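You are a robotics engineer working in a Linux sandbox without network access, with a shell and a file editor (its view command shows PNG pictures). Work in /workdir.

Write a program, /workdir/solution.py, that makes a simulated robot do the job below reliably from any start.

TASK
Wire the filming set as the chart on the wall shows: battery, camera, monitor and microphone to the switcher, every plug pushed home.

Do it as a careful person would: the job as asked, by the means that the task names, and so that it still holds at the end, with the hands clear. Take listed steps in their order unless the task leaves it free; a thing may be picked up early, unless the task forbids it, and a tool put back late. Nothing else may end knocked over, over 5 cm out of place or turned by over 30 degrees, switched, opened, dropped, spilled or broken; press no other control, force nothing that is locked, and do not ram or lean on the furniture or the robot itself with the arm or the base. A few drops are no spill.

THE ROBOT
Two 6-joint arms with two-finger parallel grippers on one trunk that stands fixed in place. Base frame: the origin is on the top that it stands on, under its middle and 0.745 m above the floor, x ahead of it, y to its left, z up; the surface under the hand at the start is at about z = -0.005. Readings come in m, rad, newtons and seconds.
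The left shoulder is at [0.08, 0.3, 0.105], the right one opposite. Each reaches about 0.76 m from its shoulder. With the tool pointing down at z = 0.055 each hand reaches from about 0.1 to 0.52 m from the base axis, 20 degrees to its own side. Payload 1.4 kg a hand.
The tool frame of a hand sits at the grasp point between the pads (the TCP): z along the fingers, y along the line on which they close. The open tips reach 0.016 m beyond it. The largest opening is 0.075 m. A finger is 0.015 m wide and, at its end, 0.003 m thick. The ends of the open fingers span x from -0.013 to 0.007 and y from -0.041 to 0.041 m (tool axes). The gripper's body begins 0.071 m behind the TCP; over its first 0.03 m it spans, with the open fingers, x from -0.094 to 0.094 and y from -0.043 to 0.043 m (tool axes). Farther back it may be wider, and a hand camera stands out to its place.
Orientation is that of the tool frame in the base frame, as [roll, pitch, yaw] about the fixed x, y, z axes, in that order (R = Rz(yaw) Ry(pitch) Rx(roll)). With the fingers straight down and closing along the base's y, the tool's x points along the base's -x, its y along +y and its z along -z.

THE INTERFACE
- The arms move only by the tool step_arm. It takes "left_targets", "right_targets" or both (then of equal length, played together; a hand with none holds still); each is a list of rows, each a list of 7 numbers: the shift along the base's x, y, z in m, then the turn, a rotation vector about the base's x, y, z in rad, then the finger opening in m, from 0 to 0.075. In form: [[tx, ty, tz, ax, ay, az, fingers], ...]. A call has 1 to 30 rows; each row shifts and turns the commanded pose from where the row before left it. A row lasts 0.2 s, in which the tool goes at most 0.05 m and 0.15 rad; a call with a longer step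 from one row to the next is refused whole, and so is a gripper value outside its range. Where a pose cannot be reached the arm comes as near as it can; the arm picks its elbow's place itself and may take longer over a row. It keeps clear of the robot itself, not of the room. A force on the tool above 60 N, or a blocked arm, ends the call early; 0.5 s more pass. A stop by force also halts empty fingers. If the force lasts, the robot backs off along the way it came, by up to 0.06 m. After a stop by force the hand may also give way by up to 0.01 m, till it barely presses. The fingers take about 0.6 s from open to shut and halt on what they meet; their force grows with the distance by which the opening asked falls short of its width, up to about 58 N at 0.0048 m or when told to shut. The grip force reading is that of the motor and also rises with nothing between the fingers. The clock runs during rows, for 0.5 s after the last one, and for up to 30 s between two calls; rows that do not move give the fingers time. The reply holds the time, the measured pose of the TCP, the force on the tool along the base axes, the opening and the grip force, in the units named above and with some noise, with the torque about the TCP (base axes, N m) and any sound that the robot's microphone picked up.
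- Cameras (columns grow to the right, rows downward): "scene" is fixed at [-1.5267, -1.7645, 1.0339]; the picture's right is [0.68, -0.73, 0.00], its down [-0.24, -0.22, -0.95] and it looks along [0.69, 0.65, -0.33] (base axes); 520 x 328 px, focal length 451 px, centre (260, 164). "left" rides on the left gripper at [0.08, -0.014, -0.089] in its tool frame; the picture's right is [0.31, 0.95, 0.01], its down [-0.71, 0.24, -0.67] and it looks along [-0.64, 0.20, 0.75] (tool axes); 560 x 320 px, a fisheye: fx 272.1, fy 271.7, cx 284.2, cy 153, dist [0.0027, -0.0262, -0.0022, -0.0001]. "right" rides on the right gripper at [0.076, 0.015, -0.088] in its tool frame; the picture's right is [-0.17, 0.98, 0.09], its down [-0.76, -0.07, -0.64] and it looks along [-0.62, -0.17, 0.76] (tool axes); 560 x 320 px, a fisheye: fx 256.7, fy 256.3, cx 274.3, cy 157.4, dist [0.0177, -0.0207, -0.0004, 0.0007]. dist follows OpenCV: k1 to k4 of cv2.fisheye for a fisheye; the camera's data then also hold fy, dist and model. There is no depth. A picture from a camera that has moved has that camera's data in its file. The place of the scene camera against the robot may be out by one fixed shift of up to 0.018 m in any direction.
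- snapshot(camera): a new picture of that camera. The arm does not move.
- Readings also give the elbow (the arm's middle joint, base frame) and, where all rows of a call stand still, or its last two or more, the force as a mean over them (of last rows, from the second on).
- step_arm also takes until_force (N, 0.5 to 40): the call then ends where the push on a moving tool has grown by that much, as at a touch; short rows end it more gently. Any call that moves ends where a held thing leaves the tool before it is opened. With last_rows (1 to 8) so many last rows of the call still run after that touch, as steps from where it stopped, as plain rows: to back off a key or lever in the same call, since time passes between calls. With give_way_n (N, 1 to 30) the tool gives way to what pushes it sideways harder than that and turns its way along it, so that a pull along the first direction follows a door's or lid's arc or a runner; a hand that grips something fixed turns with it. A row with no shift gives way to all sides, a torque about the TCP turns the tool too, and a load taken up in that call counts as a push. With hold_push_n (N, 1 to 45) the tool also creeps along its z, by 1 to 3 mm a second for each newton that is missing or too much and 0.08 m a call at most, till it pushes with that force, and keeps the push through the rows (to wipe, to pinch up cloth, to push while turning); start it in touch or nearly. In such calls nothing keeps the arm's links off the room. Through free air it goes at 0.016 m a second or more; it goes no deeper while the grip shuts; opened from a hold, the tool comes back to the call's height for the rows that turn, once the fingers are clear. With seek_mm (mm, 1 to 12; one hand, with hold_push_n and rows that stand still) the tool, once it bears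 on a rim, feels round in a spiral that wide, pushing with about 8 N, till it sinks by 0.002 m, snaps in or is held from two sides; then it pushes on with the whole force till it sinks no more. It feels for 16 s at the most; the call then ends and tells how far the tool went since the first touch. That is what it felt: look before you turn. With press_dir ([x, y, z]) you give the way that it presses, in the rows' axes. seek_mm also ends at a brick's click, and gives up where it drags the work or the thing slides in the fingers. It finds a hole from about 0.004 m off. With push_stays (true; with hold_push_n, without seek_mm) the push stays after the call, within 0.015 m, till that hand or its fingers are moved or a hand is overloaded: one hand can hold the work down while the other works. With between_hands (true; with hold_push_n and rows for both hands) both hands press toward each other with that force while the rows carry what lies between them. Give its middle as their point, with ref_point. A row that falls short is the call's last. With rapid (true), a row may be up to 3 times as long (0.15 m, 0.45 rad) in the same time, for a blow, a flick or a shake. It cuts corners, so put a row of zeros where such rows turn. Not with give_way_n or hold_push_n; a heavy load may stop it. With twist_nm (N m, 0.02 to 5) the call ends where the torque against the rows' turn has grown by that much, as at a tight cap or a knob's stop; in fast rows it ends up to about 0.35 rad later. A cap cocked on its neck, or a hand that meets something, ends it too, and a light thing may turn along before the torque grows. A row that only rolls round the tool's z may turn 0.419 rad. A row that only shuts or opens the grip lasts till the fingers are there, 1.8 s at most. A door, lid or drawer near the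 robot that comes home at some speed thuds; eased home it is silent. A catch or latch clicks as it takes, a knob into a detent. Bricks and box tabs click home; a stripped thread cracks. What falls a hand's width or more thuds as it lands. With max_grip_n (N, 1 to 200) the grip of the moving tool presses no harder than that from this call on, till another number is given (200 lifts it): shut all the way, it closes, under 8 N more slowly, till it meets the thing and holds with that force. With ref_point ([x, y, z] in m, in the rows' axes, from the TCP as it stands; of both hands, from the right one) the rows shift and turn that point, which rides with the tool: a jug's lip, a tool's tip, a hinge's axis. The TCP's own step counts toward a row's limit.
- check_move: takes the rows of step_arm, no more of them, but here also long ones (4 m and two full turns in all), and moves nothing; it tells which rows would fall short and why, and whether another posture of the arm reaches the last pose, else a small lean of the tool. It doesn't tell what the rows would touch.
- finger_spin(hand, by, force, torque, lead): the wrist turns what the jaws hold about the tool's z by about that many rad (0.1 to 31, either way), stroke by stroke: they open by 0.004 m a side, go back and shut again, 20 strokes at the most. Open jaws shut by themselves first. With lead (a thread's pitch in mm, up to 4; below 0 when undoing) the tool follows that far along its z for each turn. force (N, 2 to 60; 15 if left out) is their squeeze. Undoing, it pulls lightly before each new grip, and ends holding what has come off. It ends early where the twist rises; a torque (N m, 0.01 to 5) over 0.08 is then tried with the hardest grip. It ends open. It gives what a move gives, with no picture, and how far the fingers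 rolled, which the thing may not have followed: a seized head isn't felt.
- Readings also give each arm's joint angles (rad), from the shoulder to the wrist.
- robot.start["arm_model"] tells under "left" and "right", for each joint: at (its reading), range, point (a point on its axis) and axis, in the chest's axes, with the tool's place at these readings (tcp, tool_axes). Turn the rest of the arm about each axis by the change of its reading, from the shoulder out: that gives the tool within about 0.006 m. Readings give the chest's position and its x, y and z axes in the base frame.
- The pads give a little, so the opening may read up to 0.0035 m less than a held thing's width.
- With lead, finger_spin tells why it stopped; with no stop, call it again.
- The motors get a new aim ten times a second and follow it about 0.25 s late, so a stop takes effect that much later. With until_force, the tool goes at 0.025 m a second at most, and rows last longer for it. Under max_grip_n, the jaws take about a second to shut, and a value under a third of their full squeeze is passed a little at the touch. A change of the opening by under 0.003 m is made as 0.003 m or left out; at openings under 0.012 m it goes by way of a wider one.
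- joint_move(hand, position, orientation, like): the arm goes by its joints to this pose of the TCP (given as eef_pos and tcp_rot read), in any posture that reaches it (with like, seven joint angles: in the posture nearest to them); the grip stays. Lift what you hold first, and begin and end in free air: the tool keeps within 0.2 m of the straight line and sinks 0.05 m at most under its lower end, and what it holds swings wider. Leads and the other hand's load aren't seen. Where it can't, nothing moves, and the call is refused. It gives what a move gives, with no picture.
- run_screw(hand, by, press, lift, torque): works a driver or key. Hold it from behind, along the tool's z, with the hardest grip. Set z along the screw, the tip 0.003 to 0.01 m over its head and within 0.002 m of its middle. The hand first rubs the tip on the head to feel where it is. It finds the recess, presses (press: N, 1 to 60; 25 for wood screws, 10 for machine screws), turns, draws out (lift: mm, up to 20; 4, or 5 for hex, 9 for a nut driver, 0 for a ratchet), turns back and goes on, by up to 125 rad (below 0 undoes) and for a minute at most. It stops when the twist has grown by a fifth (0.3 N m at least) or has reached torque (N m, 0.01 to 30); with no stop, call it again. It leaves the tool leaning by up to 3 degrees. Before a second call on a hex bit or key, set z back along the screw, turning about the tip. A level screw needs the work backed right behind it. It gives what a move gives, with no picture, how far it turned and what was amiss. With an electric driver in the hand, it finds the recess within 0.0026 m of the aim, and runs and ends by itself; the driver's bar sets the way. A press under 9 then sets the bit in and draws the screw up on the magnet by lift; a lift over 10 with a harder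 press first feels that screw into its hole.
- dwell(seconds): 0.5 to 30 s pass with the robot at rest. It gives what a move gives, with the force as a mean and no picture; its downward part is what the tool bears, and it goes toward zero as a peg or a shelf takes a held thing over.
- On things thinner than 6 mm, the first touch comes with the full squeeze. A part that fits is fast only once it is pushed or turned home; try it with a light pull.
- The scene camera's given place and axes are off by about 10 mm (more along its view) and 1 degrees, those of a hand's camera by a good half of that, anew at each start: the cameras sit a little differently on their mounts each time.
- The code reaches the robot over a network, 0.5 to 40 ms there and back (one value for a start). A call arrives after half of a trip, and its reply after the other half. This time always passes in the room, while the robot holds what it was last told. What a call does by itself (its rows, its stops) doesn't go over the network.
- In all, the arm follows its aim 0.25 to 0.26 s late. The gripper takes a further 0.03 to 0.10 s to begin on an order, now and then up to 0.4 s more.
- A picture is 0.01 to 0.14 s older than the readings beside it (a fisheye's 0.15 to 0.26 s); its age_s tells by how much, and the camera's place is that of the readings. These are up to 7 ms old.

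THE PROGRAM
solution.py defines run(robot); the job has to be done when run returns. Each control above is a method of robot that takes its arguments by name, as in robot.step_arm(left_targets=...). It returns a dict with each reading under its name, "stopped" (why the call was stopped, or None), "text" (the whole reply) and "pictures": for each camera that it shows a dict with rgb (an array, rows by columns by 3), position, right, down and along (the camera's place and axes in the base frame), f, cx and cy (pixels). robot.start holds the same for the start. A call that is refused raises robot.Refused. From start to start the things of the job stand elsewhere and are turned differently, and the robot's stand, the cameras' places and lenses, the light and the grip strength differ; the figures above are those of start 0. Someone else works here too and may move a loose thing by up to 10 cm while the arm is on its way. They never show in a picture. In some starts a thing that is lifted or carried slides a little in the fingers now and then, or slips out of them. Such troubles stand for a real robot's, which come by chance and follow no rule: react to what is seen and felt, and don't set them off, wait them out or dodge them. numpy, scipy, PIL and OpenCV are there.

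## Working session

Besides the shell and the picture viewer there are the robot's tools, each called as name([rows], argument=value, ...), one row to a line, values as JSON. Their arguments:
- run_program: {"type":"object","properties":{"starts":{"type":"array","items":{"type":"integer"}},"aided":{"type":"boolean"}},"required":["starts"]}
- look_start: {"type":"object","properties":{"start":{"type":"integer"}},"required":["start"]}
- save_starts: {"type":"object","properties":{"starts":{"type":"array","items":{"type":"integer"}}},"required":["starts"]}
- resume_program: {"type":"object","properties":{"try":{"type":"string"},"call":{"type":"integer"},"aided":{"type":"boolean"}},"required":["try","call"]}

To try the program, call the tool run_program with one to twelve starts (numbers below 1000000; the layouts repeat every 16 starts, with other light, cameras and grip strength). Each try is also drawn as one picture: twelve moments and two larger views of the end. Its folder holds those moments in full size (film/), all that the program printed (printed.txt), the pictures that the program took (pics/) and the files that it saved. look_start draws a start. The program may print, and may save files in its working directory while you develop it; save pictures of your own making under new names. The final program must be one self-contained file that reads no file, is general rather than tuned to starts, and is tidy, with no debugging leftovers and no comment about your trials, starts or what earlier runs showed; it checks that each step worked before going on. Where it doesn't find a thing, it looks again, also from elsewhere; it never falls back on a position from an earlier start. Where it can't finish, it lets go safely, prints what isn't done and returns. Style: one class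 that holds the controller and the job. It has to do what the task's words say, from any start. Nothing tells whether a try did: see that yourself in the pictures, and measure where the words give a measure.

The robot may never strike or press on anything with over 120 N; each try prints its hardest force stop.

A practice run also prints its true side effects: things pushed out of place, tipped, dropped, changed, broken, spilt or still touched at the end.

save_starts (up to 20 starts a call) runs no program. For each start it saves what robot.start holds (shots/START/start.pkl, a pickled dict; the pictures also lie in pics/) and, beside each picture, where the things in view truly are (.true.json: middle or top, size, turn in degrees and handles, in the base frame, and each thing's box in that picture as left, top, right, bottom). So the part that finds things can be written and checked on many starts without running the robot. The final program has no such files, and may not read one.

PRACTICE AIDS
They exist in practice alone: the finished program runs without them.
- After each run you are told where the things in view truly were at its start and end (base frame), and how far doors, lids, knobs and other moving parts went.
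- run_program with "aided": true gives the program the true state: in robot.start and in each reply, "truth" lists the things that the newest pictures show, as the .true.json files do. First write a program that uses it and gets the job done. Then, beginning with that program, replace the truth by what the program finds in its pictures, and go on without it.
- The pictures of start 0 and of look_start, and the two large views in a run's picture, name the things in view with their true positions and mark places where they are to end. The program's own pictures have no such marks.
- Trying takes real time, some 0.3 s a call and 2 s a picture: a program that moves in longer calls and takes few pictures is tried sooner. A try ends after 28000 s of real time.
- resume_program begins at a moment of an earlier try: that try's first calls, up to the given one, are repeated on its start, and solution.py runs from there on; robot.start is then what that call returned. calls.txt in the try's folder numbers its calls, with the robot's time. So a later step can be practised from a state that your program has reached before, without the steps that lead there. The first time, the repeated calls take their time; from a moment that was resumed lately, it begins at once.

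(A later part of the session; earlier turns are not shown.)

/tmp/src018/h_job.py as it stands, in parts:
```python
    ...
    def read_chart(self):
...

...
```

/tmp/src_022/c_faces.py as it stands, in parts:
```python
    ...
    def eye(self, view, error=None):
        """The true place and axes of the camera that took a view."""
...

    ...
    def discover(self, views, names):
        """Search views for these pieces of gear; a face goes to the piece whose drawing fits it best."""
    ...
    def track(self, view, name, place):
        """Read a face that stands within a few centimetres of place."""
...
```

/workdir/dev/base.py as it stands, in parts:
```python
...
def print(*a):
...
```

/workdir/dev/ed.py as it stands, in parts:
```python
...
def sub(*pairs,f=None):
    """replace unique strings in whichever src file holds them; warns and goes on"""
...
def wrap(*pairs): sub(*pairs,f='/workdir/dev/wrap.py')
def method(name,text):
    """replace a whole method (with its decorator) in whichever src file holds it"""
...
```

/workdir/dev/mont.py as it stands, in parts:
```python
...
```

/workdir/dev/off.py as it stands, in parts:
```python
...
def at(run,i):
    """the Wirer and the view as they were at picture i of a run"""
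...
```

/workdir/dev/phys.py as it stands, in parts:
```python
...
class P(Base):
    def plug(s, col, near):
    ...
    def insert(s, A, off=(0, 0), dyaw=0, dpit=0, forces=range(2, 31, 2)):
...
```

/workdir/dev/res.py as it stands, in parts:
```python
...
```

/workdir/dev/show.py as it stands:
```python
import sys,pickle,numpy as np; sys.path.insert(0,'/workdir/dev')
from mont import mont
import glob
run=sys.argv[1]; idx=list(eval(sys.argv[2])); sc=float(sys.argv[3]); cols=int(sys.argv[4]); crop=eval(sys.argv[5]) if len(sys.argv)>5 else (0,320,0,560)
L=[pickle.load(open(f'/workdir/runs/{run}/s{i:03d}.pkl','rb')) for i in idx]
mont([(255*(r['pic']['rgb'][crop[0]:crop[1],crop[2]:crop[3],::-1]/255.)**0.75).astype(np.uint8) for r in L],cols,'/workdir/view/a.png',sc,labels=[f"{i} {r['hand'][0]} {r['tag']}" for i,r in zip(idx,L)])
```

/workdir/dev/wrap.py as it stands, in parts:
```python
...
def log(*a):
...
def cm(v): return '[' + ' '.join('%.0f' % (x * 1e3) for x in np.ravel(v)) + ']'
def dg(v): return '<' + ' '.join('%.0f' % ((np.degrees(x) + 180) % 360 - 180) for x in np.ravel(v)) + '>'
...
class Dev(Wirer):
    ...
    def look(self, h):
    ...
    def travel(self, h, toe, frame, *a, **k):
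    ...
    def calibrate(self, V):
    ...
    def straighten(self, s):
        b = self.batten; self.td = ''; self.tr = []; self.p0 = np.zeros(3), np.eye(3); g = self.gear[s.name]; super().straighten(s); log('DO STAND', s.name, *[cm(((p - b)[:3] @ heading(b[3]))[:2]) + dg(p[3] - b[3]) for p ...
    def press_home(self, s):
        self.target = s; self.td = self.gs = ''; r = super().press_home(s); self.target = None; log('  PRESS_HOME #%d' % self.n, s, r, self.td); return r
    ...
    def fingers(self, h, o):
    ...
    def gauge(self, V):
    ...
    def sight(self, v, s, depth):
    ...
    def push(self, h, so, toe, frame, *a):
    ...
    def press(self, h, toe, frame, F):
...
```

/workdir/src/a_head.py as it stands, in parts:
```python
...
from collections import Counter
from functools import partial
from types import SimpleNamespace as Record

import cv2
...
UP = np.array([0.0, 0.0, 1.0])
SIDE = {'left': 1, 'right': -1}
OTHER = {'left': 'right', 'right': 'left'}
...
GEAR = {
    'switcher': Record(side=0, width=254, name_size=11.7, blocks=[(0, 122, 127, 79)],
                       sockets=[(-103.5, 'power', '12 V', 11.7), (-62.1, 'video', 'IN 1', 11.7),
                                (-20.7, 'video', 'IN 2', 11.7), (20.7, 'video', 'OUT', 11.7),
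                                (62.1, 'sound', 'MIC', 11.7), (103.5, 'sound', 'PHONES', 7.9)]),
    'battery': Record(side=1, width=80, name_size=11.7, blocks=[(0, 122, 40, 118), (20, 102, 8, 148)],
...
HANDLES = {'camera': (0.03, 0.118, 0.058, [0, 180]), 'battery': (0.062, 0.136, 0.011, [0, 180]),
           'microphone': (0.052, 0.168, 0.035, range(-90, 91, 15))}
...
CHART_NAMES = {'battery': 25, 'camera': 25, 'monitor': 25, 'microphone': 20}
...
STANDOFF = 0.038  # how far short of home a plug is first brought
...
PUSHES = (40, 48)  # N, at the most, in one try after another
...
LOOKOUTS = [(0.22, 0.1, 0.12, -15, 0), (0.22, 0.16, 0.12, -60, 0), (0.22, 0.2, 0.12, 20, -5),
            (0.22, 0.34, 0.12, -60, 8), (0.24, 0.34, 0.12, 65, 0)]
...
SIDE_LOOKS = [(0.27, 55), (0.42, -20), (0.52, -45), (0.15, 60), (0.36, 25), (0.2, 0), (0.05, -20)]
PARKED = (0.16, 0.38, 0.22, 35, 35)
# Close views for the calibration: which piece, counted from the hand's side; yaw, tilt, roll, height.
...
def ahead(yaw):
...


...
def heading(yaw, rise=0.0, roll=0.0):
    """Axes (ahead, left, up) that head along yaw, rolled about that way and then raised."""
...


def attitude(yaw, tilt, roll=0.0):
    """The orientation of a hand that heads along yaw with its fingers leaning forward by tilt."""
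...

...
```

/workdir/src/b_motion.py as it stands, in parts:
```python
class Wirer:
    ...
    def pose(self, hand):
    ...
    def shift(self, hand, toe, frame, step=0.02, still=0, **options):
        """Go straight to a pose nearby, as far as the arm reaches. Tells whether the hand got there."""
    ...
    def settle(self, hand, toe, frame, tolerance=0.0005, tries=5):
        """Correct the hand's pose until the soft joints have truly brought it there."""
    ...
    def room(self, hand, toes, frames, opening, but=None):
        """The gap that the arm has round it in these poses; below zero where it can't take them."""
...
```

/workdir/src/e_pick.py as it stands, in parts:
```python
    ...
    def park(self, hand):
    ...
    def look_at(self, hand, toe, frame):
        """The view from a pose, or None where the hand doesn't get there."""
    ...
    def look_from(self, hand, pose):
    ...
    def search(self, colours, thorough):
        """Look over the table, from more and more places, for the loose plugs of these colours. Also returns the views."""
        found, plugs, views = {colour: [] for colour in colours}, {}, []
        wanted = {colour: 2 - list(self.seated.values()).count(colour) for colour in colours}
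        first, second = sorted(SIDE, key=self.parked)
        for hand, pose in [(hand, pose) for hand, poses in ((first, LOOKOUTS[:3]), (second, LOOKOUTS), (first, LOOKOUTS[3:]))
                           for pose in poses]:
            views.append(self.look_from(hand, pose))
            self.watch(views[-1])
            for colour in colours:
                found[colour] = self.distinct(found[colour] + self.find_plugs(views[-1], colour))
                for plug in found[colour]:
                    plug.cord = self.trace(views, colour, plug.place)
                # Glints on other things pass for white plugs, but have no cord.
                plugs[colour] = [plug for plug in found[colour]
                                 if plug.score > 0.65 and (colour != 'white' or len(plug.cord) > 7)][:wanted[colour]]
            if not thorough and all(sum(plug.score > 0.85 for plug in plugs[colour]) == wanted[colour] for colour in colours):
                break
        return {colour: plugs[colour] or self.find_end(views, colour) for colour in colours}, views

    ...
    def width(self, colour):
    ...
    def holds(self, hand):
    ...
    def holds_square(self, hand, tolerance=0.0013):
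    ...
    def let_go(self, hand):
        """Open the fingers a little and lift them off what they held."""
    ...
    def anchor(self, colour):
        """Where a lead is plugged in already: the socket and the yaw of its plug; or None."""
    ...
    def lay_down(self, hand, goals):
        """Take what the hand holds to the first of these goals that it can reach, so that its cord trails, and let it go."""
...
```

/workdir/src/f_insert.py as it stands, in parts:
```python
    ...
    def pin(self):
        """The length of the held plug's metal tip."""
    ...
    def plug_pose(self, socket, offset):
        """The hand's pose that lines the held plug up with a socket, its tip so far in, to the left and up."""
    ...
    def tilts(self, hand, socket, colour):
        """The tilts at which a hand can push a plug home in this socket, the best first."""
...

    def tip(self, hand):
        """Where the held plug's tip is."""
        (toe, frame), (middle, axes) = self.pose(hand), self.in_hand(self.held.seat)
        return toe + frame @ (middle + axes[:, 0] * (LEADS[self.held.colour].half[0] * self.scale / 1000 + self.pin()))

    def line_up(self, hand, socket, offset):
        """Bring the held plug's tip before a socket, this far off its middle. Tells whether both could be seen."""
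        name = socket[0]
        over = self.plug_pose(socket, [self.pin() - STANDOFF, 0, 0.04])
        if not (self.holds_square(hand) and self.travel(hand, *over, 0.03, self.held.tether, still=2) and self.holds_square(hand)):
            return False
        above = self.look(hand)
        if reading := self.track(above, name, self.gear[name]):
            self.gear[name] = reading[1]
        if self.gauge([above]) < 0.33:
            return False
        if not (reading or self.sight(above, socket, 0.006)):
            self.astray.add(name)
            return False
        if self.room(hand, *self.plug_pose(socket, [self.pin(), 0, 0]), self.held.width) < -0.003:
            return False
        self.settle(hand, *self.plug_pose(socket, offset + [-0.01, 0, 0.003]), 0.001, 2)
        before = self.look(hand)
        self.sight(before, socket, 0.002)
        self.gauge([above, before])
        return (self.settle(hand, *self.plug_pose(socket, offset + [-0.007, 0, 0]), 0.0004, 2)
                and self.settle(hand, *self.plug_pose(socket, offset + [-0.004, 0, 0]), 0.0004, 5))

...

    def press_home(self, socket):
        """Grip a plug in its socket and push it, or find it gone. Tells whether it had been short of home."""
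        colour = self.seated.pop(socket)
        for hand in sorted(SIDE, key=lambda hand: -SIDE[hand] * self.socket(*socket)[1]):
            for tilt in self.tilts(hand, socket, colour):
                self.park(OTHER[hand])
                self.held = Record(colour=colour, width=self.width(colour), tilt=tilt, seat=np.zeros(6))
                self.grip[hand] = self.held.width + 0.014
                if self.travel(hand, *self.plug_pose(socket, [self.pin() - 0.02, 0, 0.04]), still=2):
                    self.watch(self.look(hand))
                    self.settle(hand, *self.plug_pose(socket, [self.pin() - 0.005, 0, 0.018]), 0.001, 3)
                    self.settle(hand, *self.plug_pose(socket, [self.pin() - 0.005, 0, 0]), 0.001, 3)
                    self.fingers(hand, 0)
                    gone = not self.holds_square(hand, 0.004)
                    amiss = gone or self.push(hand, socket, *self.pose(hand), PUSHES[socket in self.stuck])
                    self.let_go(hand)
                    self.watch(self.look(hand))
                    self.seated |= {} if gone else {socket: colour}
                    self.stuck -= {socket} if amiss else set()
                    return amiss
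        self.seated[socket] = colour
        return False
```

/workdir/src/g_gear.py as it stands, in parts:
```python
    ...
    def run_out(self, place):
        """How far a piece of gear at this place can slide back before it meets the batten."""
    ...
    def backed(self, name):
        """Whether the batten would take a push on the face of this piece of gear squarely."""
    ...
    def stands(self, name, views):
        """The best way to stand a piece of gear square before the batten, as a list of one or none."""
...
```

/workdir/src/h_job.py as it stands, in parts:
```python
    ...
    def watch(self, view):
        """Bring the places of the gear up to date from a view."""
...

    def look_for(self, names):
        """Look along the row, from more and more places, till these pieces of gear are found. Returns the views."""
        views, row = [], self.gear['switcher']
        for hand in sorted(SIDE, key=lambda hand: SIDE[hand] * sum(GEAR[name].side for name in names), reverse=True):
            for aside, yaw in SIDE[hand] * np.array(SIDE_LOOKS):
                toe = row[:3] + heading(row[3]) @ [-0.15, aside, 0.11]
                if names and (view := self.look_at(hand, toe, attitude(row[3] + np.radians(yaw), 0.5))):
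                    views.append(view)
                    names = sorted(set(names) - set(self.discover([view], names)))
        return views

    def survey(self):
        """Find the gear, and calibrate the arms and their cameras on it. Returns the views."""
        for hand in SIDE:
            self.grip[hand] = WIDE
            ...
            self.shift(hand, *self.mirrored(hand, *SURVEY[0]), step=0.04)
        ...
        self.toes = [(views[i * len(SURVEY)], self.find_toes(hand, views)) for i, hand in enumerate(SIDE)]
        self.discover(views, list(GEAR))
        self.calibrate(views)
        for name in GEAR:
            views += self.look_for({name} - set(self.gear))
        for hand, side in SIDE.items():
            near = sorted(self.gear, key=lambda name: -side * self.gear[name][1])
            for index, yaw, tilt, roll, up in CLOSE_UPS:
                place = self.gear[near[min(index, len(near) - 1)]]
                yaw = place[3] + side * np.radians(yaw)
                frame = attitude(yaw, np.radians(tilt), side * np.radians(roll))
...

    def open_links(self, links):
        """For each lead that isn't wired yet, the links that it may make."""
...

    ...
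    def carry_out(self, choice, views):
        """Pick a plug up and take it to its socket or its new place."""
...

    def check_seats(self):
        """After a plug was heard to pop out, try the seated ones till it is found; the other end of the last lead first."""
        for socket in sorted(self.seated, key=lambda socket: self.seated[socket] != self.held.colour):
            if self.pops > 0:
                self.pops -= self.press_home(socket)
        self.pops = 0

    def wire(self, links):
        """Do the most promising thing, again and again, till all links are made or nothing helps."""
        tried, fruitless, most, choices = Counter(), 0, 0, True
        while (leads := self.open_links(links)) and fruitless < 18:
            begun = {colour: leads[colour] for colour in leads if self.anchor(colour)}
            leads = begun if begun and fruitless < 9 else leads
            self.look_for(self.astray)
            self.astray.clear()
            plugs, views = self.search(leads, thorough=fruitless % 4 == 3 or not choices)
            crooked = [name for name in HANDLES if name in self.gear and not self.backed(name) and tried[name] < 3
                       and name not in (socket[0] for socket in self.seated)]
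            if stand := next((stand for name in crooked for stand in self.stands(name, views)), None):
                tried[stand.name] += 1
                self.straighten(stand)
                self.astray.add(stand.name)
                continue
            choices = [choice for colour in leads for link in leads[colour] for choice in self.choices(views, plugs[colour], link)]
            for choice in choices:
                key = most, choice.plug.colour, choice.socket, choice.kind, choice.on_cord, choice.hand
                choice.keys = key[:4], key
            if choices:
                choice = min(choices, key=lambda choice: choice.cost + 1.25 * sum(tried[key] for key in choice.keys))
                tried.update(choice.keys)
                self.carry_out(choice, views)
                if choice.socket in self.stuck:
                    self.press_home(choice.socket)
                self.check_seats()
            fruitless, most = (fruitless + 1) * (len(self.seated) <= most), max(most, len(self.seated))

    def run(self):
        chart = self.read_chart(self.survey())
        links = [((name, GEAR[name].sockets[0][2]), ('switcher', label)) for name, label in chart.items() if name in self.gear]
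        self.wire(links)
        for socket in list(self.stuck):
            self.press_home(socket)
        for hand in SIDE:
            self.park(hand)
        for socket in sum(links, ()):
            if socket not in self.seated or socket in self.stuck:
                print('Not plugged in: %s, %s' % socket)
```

View /workdir/view/a.png

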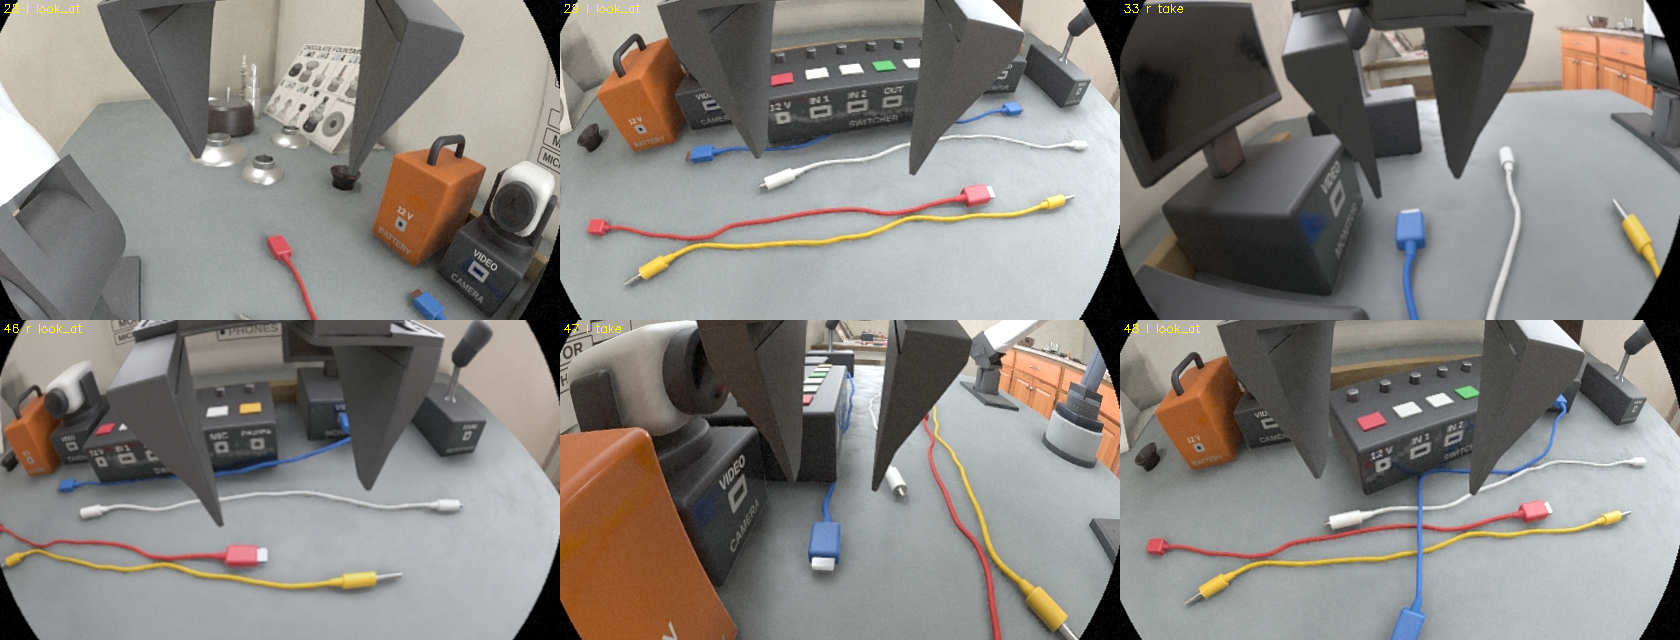

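```bash
cd /workdir && cat >> src/g_gear.py <<'E'

    def shove(self, name):
        """Push a piece of gear back to the batten with shut fingers, away from the leads and off any that it stands on."""
        place, way, frame = self.gear[name], ahead(self.batten[3]), attitude(self.batten[3], 0.9)
        toes = place[:3] - 0.016 * UP + np.outer(np.arange(-0.025, self.run_out(place) - 0.008, 0.006), way)
        hand = max(SIDE, key=lambda hand: self.room(hand, toes, frame, 0, but=name).min())
        toes = toes[np.minimum.accumulate(self.room(hand, toes, frame, 0, but=name)) > 0.005]
        self.park(OTHER[hand])
        self.grip[hand] = 0
        if len(toes) and self.travel(hand, toes[0], frame):
            self.press(hand, toes, frame, np.outer(np.arange(len(toes)).clip(0, 5), way))
            self.press(hand, *self.pose(hand), 0 * UP)
            toe = self.pose(hand)[0]
            self.gear[name] = place + np.r_[max(0, (toe - place[:3]) @ way + 0.008) * way, 0]
            self.shift(hand, toe - 0.03 * way + 0.02 * UP, frame)
E
cat > dev/body_shove.py <<'E'
def body(w, p):
    w.tr = []; w.p0 = np.zeros(3), np.eye(3)
    w.watch(w.look_from('left', LOOKOUTS[0])); log('run out', {n: round(w.run_out(g) * 1e3) for n, g in w.gear.items()})
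    w.shove('switcher'); log(w.tr, cm(w.gear['switcher'][:2]))
    w.watch(w.look_from('left', LOOKOUTS[0])); log(cm(w.gear['switcher'][:2]), dg(w.gear['switcher'][3] - w.batten[3]), round(w.run_out(w.gear['switcher']) * 1e3))
    w.look_from('left', LOOKOUTS[1])
E
python dev/res.py 027_start3 29 dev/body_shove.py
python - <<'E'
import sys; sys.path.insert(0,'/workdir/dev')
from off import *
for r in sorted(glob.glob('/workdir/runs/02[27]_*/')):
    r=r.split('/')[-2]; w,_=at(r,27); print(r,' '.join('%s %.0f/%.0f'%(n[:3],w.run_out(w.gear[n])*1e3,np.degrees(w.gear[n][3]-w.batten[3])) for n in GEAR))
E
```

```text
1671 solution.py
picture at call 82
022_start0 swi 4/-2 bat 55/35 cam 9/2 mon 21/-3 mic 72/-16
022_start1 swi 5/-2 bat 56/8 cam 24/24 mon 10/-1 mic 14/-1
022_start10 swi 7/-2 bat 12/0 cam 10/-3 mon 10/-2 mic 58/-36
022_start11 swi 6/-3 bat 26/2 cam 23/9 mon 4/0 mic 12/0
022_start15 swi 2/-2 bat 27/1 cam 9/-4 mon 0/4 mic 32/-2
022_start2 swi 16/0 bat 12/-0 cam 24/7 mon 11/-1 mic 71/-9
022_start3 swi 52/1 bat 65/-18 cam 0/-2 mon 5/-1 mic 53/4
022_start8 swi 2/-1 bat 56/33 cam 22/2 mon 6/-2 mic 205/-62
027_start12 swi 2/-0 bat 26/-0 cam 37/-7 mon 6/-0 mic 44/-27
027_start13 swi 9/1 bat 23/-0 cam 8/-1 mon 6/1 mic 132/-59
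027_start14 swi 46/2 bat 42/2 cam 16/6 mon 1/0 mic 32/0
027_start3 swi 52/1 bat 64/-18 cam 0/-2 mon 5/-1 mic 56/4
027_start4 swi 7/-2 bat 19/1 cam 11/8 mon 12/-1 mic 53/4
027_start5 swi 6/1 bat 25/2 cam 31/-7 mon 8/-1 mic 49/-25
027_start6 swi 17/-1 bat 17/0 cam 29/-2 mon 20/-9 mic 17/2
027_start7 swi 0/-0 bat 72/2 cam 19/-10 mon 3/0 mic 90/41
027_start8 swi 4/-1 bat 53/33 cam 38/38 mon 5/-2 mic 203/-61
027_start9 swi 4/-0 bat 17/1 cam 23/3 mon 7/-1 mic 154/-53
```

resume_program(try="027_start3", call=82, aided=true)

```text
start 3: the program ran to its end; ended at 194 s after 10 calls; force stops 0; side effects: none; picture: runs/028_start3/film.png
truly, at the start (base frame, m): yellow lead middle [0.238, 0.065, -0.006]; yellow plug middle [0.207, 0.288, -0.002], turned 32.0 degrees; yellow plug middle [0.232, -0.166, -0.002], turned 180.0 degrees; red lead middle [0.258, 0.171, -0.006]; red plug middle [0.254, 0.392, -0.002], turned 1.0 degrees; red plug middle [0.262, -0.05, -0.002], turned -179.0 degrees; white lead middle [0.334, -0.067, -0.006]; white plug middle [0.311, 0.15, -0.002], turned 21.0 degrees; white plug middle [0.311, -0.286, -0.002], turned 174.0 degrees; blue lead middle [0.377, 0.032, -0.006]; blue plug middle [0.359, 0.251, -0.002], turned 3.0 degrees; blue plug middle [0.396, -0.188, -0.002], turned -173.0 degrees; camera middle [0.471, 0.242, 0.065], turned -87.0 degrees; monitor middle [0.498, -0.175, 0.089], turned -86.0 degrees; microphone middle [0.464, -0.351, 0.097], turned -82.0 degrees; battery middle [0.4, 0.395, 0.066], turned -103.0 degrees
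truly, at the end (base frame, m): yellow lead middle [0.238, 0.065, -0.006]; yellow plug middle [0.207, 0.288, -0.002], turned 32.0 degrees; yellow plug middle [0.232, -0.166, -0.002], turned 180.0 degrees; red lead middle [0.258, 0.171, -0.006]; red plug middle [0.254, 0.392, -0.002], turned 1.0 degrees; red plug middle [0.262, -0.05, -0.002], turned -179.0 degrees; white lead middle [0.334, -0.067, -0.006]; white plug middle [0.311, 0.15, -0.002], turned 21.0 degrees; white plug middle [0.311, -0.286, -0.002], turned 174.0 degrees; blue lead middle [0.376, 0.032, -0.006]; blue plug middle [0.359, 0.251, -0.002], turned 4.0 degrees; blue plug middle [0.396, -0.188, -0.002], turned -173.0 degrees; camera middle [0.471, 0.242, 0.065], turned -87.0 degrees; switcher middle [0.462, 0.048, 0.031], turned -85.0 degrees; battery middle [0.446, 0.35, 0.066], turned -85.0 degrees; microphone middle [0.464, -0.351, 0.097], turned -82.0 degrees
```

```bash
cd /workdir && cat runs/028_start3/log.txt; OMP_NUM_THREADS=1 python dev/show.py 028_start3 "[0,1,2]" 1 3
```

```text
run out {'monitor': 5, 'microphone': 56, 'camera': 1, 'switcher': 51, 'battery': 19}
['0[394.8 44.3 6.4]F[-12 -0 -1]', '0[390.4 43.4 5.5]F[-1 0 -0]'] [399 42]
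      ~ switcher [435 45 6] [462 48 5]
[401 44] <0> 23
END seated 0 calls 10
```

View /workdir/view/a.png

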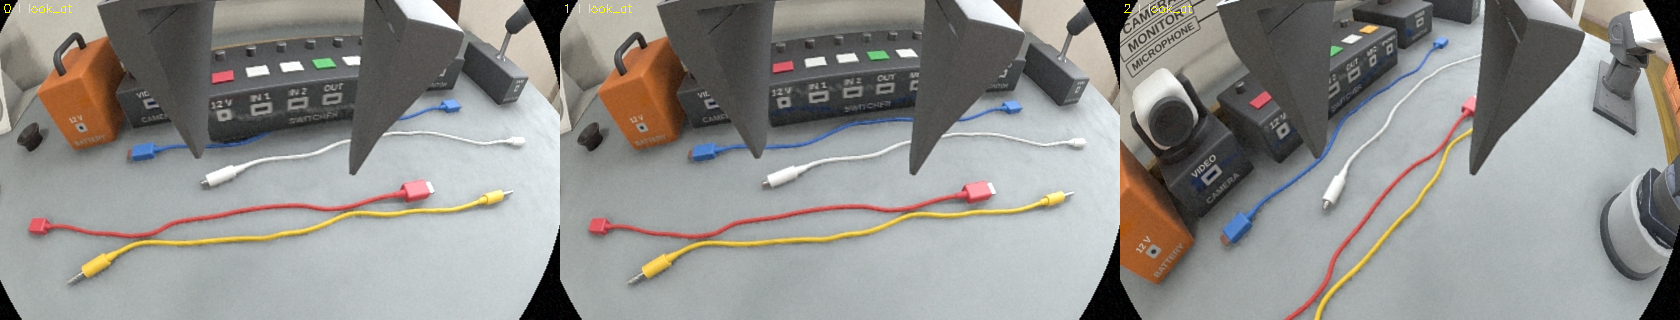

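```bash
cd /workdir && cat > /tmp/e3.py <<'E'
import sys; sys.path.insert(0,'/workdir/dev')
from ed import *
sub("np.arange(len(toes)).clip(0, 5), way))","2 * np.arange(len(toes)).clip(0, 5), way))",
'''        name = socket[0]
        over = self.plug_pose''','''        over = self.plug_pose''',
'''        if reading := self.track(above, name, self.gear[name]):
            self.gear[name] = reading[1]
        if self.gauge([above]) < 0.33:
            return False
        if not (reading or self.sight(above, socket, 0.006)):
            self.astray.add(name)
            return False
        if self.room(hand, *self.plug_pose(socket, [self.pin(), 0, 0]), self.held.width) < -0.003:
''','''        if (self.gauge([above]) < 0.33 or not self.locate(above, socket)
                or self.room(hand, *self.plug_pose(socket, [self.pin(), 0, 0]), self.held.width) < -0.003):
''',
'''    def tip(self, hand):''','''    def locate(self, view, socket):
        """Correct a socket's place by a close view. Tells whether it showed; if not, its gear has to be looked for."""
        name = socket[0]
        if reading := self.track(view, name, self.gear[name]):
            self.gear[name] = reading[1]
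        elif not self.sight(view, socket, 0.006):
            self.astray.add(name)
            return False
        return True

    def tip(self, hand):''')
method('press_home','''
    def press_home(self, socket):
        """Grip a plug in its socket and push it, or find it gone. Tells whether it had been short of home."""
        colour = self.seated.pop(socket)
        for hand in sorted(SIDE, key=lambda hand: -SIDE[hand] * self.socket(*socket)[1]):
            for tilt in self.tilts(hand, socket, colour):
                self.look_for(self.astray)
                self.park(OTHER[hand])
                self.held = Record(colour=colour, width=self.width(colour), tilt=tilt, seat=np.zeros(6))
                self.grip[hand] = self.held.width + 0.014
                if (self.travel(hand, *self.plug_pose(socket, [self.pin() - STANDOFF, 0, 0.04]), still=2)
                        and self.locate(self.look(hand), socket)):
                    self.settle(hand, *self.plug_pose(socket, [self.pin() - 0.005, 0, 0.018]), 0.001, 3)
                    self.settle(hand, *self.plug_pose(socket, [self.pin() - 0.005, 0, 0]), 0.001, 3)
                    self.fingers(hand, 0)
                    gone = not self.holds_square(hand, 0.004)
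                    amiss = gone or self.push(hand, socket, *self.pose(hand), PUSHES[socket in self.stuck])
                    self.let_go(hand)
                    self.watch(self.look(hand))
                    self.seated |= {} if gone else {socket: colour}
                    self.stuck -= {socket} if amiss else set()
                    return amiss
        self.seated[socket] = colour
        return False
''')
method('look_for','''
    def look_for(self, names):
        """Look along the row, from more and more places, till these pieces of gear are found. Returns the views."""
        views, row, self.astray = [], self.gear['switcher'], self.astray - set(names)
        for hand in sorted(SIDE, key=lambda hand: SIDE[hand] * sum(GEAR[name].side for name in names), reverse=True):
            for aside, yaw in SIDE[hand] * np.array(SIDE_LOOKS[::-1 if 'switcher' in names else 1]):
                toe = row[:3] + heading(row[3]) @ [-0.15, aside, 0.11]
                if names and (view := self.look_at(hand, toe, attitude(row[3] + np.radians(yaw), 0.5))):
                    views.append(view)
                    names = set(names) - set(self.discover([view], sorted(names)))
        return views
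''')
sub('''        self.discover(views, list(GEAR))
        self.calibrate(views)
''','''        self.discover(views, list(GEAR))
        for hand, pose in product(SIDE, LOOKOUTS):
            if 'switcher' not in self.gear:
                views.append(self.look_from(hand, pose))
                self.discover(views[-1:], ['switcher'])
        if 'switcher' not in self.gear:
            return []
        self.calibrate(views)
''',
'''on it. Returns the views."""''','''on it. Returns the views; none without the switcher."""''',
"from functools import partial\n","from functools import partial\nfrom itertools import product\n",
'''        for hand, pose in [(hand, pose) for hand, poses in ((first, LOOKOUTS[:3]), (second, LOOKOUTS), (first, LOOKOUTS[3:]))
                           for pose in poses]:
''','''        for hand, pose in (*product([first], LOOKOUTS[:3]), *product([second], LOOKOUTS), *product([first], LOOKOUTS[3:])):
''',
'''    def open_links(self, links):''','''    def find_links(self, views):
        """The pairs of sockets that the chart joins, looking at it from more places while a line can't be read."""
        chart = self.read_chart(views)
        for hand in SIDE:
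            if len(set(chart.values())) < len(CHART_NAMES):
                views = views + [self.look_from(hand, pose) for pose in CHART_LOOKS]
                chart |= self.read_chart(views)
        return [((name, GEAR[name].sockets[0][2]), ('switcher', label)) for name, label in chart.items() if name in self.gear]

    def open_links(self, links):''',
"PARKED = ","CHART_LOOKS = [(0.3, 0.2, 0.2, 0, 55), (0.3, 0.1, 0.22, -20, 65), (0.32, 0.0, 0.2, 10, 55)]\nPARKED = ")
method('check_seats','''
    def check_seats(self):
        """After a plug was heard to pop out, try the seated ones till it is found; the other end of the last lead first."""
        for socket in sorted(self.seated, key=lambda socket: self.seated[socket] != self.held.colour):
            if self.pops > 0:
                self.astray.add(socket[0])
                self.pops -= self.press_home(socket)
        self.pops = 0

    def set_gear(self, views, tried):
        """Put one piece of gear that doesn't stand square at the batten right. Tells whether there was one."""
        for name, place in self.gear.items():
            if tried[name] >= 3 or name in (socket[0] for socket in self.seated):
                continue
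            if name not in HANDLES and self.run_out(place) > 0.03:
                self.shove(name)
            elif name in HANDLES and not self.backed(name) and (stands := self.stands(name, views)):
                self.straighten(stands[0])
            else:
                continue
            tried[name] += 1
            self.astray.add(name)
            return True
        return False
''')
method('wire','''
    def wire(self, links):
        """Do the most promising thing, again and again, till all links are made or nothing helps."""
        tried, fruitless, most, at_a_loss = Counter(), 0, 0, 0
        while (leads := self.open_links(links)) and fruitless < 20:
            begun = {colour: leads[colour] for colour in leads if self.anchor(colour)}
            leads = begun if begun and fruitless < 10 else leads
            self.look_for(self.astray)
            plugs, views = self.search(leads, thorough=at_a_loss or fruitless % 4 == 3)
            if self.set_gear(views, tried):
                continue
            choices = [choice for colour in leads for link in leads[colour] for choice in self.choices(views, plugs[colour], link)]
            for choice in choices:
                key = most, choice.plug.colour, choice.socket, choice.kind, choice.on_cord, choice.hand
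                choice.keys = key[:4], key
            if choices:
                choice = min(choices, key=lambda choice: choice.cost + 1.25 * sum(tried[key] for key in choice.keys))
                tried.update(choice.keys)
                self.carry_out(choice, views)
                if choice.socket in self.stuck:
                    self.press_home(choice.socket)
            self.check_seats()
            at_a_loss = not choices
            fruitless = 0 if len(self.seated) > most else fruitless + 1 + 2 * at_a_loss
            most = max(most, len(self.seated))
        for socket in list(self.stuck):
            self.press_home(socket)
''')
method('run','''
    def run(self):
        links = []
        try:
            if views := self.survey():
                links = self.find_links(views)
                self.wire(links)
        except self.robot.Refused as refusal:
            print('The robot refused a call:', refusal)
        for hand in SIDE:
            if self.held and self.holds(hand):
                self.lay_down(hand, [])
            self.park(hand)
        wired = [link[0][0] for link in links if all(socket in self.seated and socket not in self.stuck for socket in link)]
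        for name in CHART_NAMES:
            if name not in wired:
                print(f'Not done: the {name} is not wired to the switcher.')
''')
wrap("    def press_home(self, s):","""    def shove(self, n):
        self.tr = []; self.p0 = np.zeros(3), np.eye(3); a = self.run_out(self.gear[n]); super().shove(n); log('DO SHOVE', n, cm([a, self.run_out(self.gear[n])]))
    def press_home(self, s):""")
E
python /tmp/e3.py; tail -30 src/h_job.py; cat src/z_main.py; dev/mk.sh
```

```text
                choice.keys = key[:4], key
            if choices:
                choice = min(choices, key=lambda choice: choice.cost + 1.25 * sum(tried[key] for key in choice.keys))
                tried.update(choice.keys)
                self.carry_out(choice, views)
                if choice.socket in self.stuck:
                    self.press_home(choice.socket)
            self.check_seats()
            at_a_loss = not choices
            fruitless = 0 if len(self.seated) > most else fruitless + 1 + 2 * at_a_loss
            most = max(most, len(self.seated))
        for socket in list(self.stuck):
            self.press_home(socket)

    def run(self):
        links = []
        try:
            if views := self.survey():
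                links = self.find_links(views)
                self.wire(links)
        except self.robot.Refused as refusal:
            print('The robot refused a call:', refusal)
        for hand in SIDE:
            if self.held and self.holds(hand):
                self.lay_down(hand, [])
            self.park(hand)
        wired = [link[0][0] for link in links if all(socket in self.seated and socket not in self.stuck for socket in link)]
        for name in CHART_NAMES:
            if name not in wired:
                print(f'Not done: the {name} is not wired to the switcher.')


def run(robot):
    Wirer(robot).run()
1699 solution.py
```

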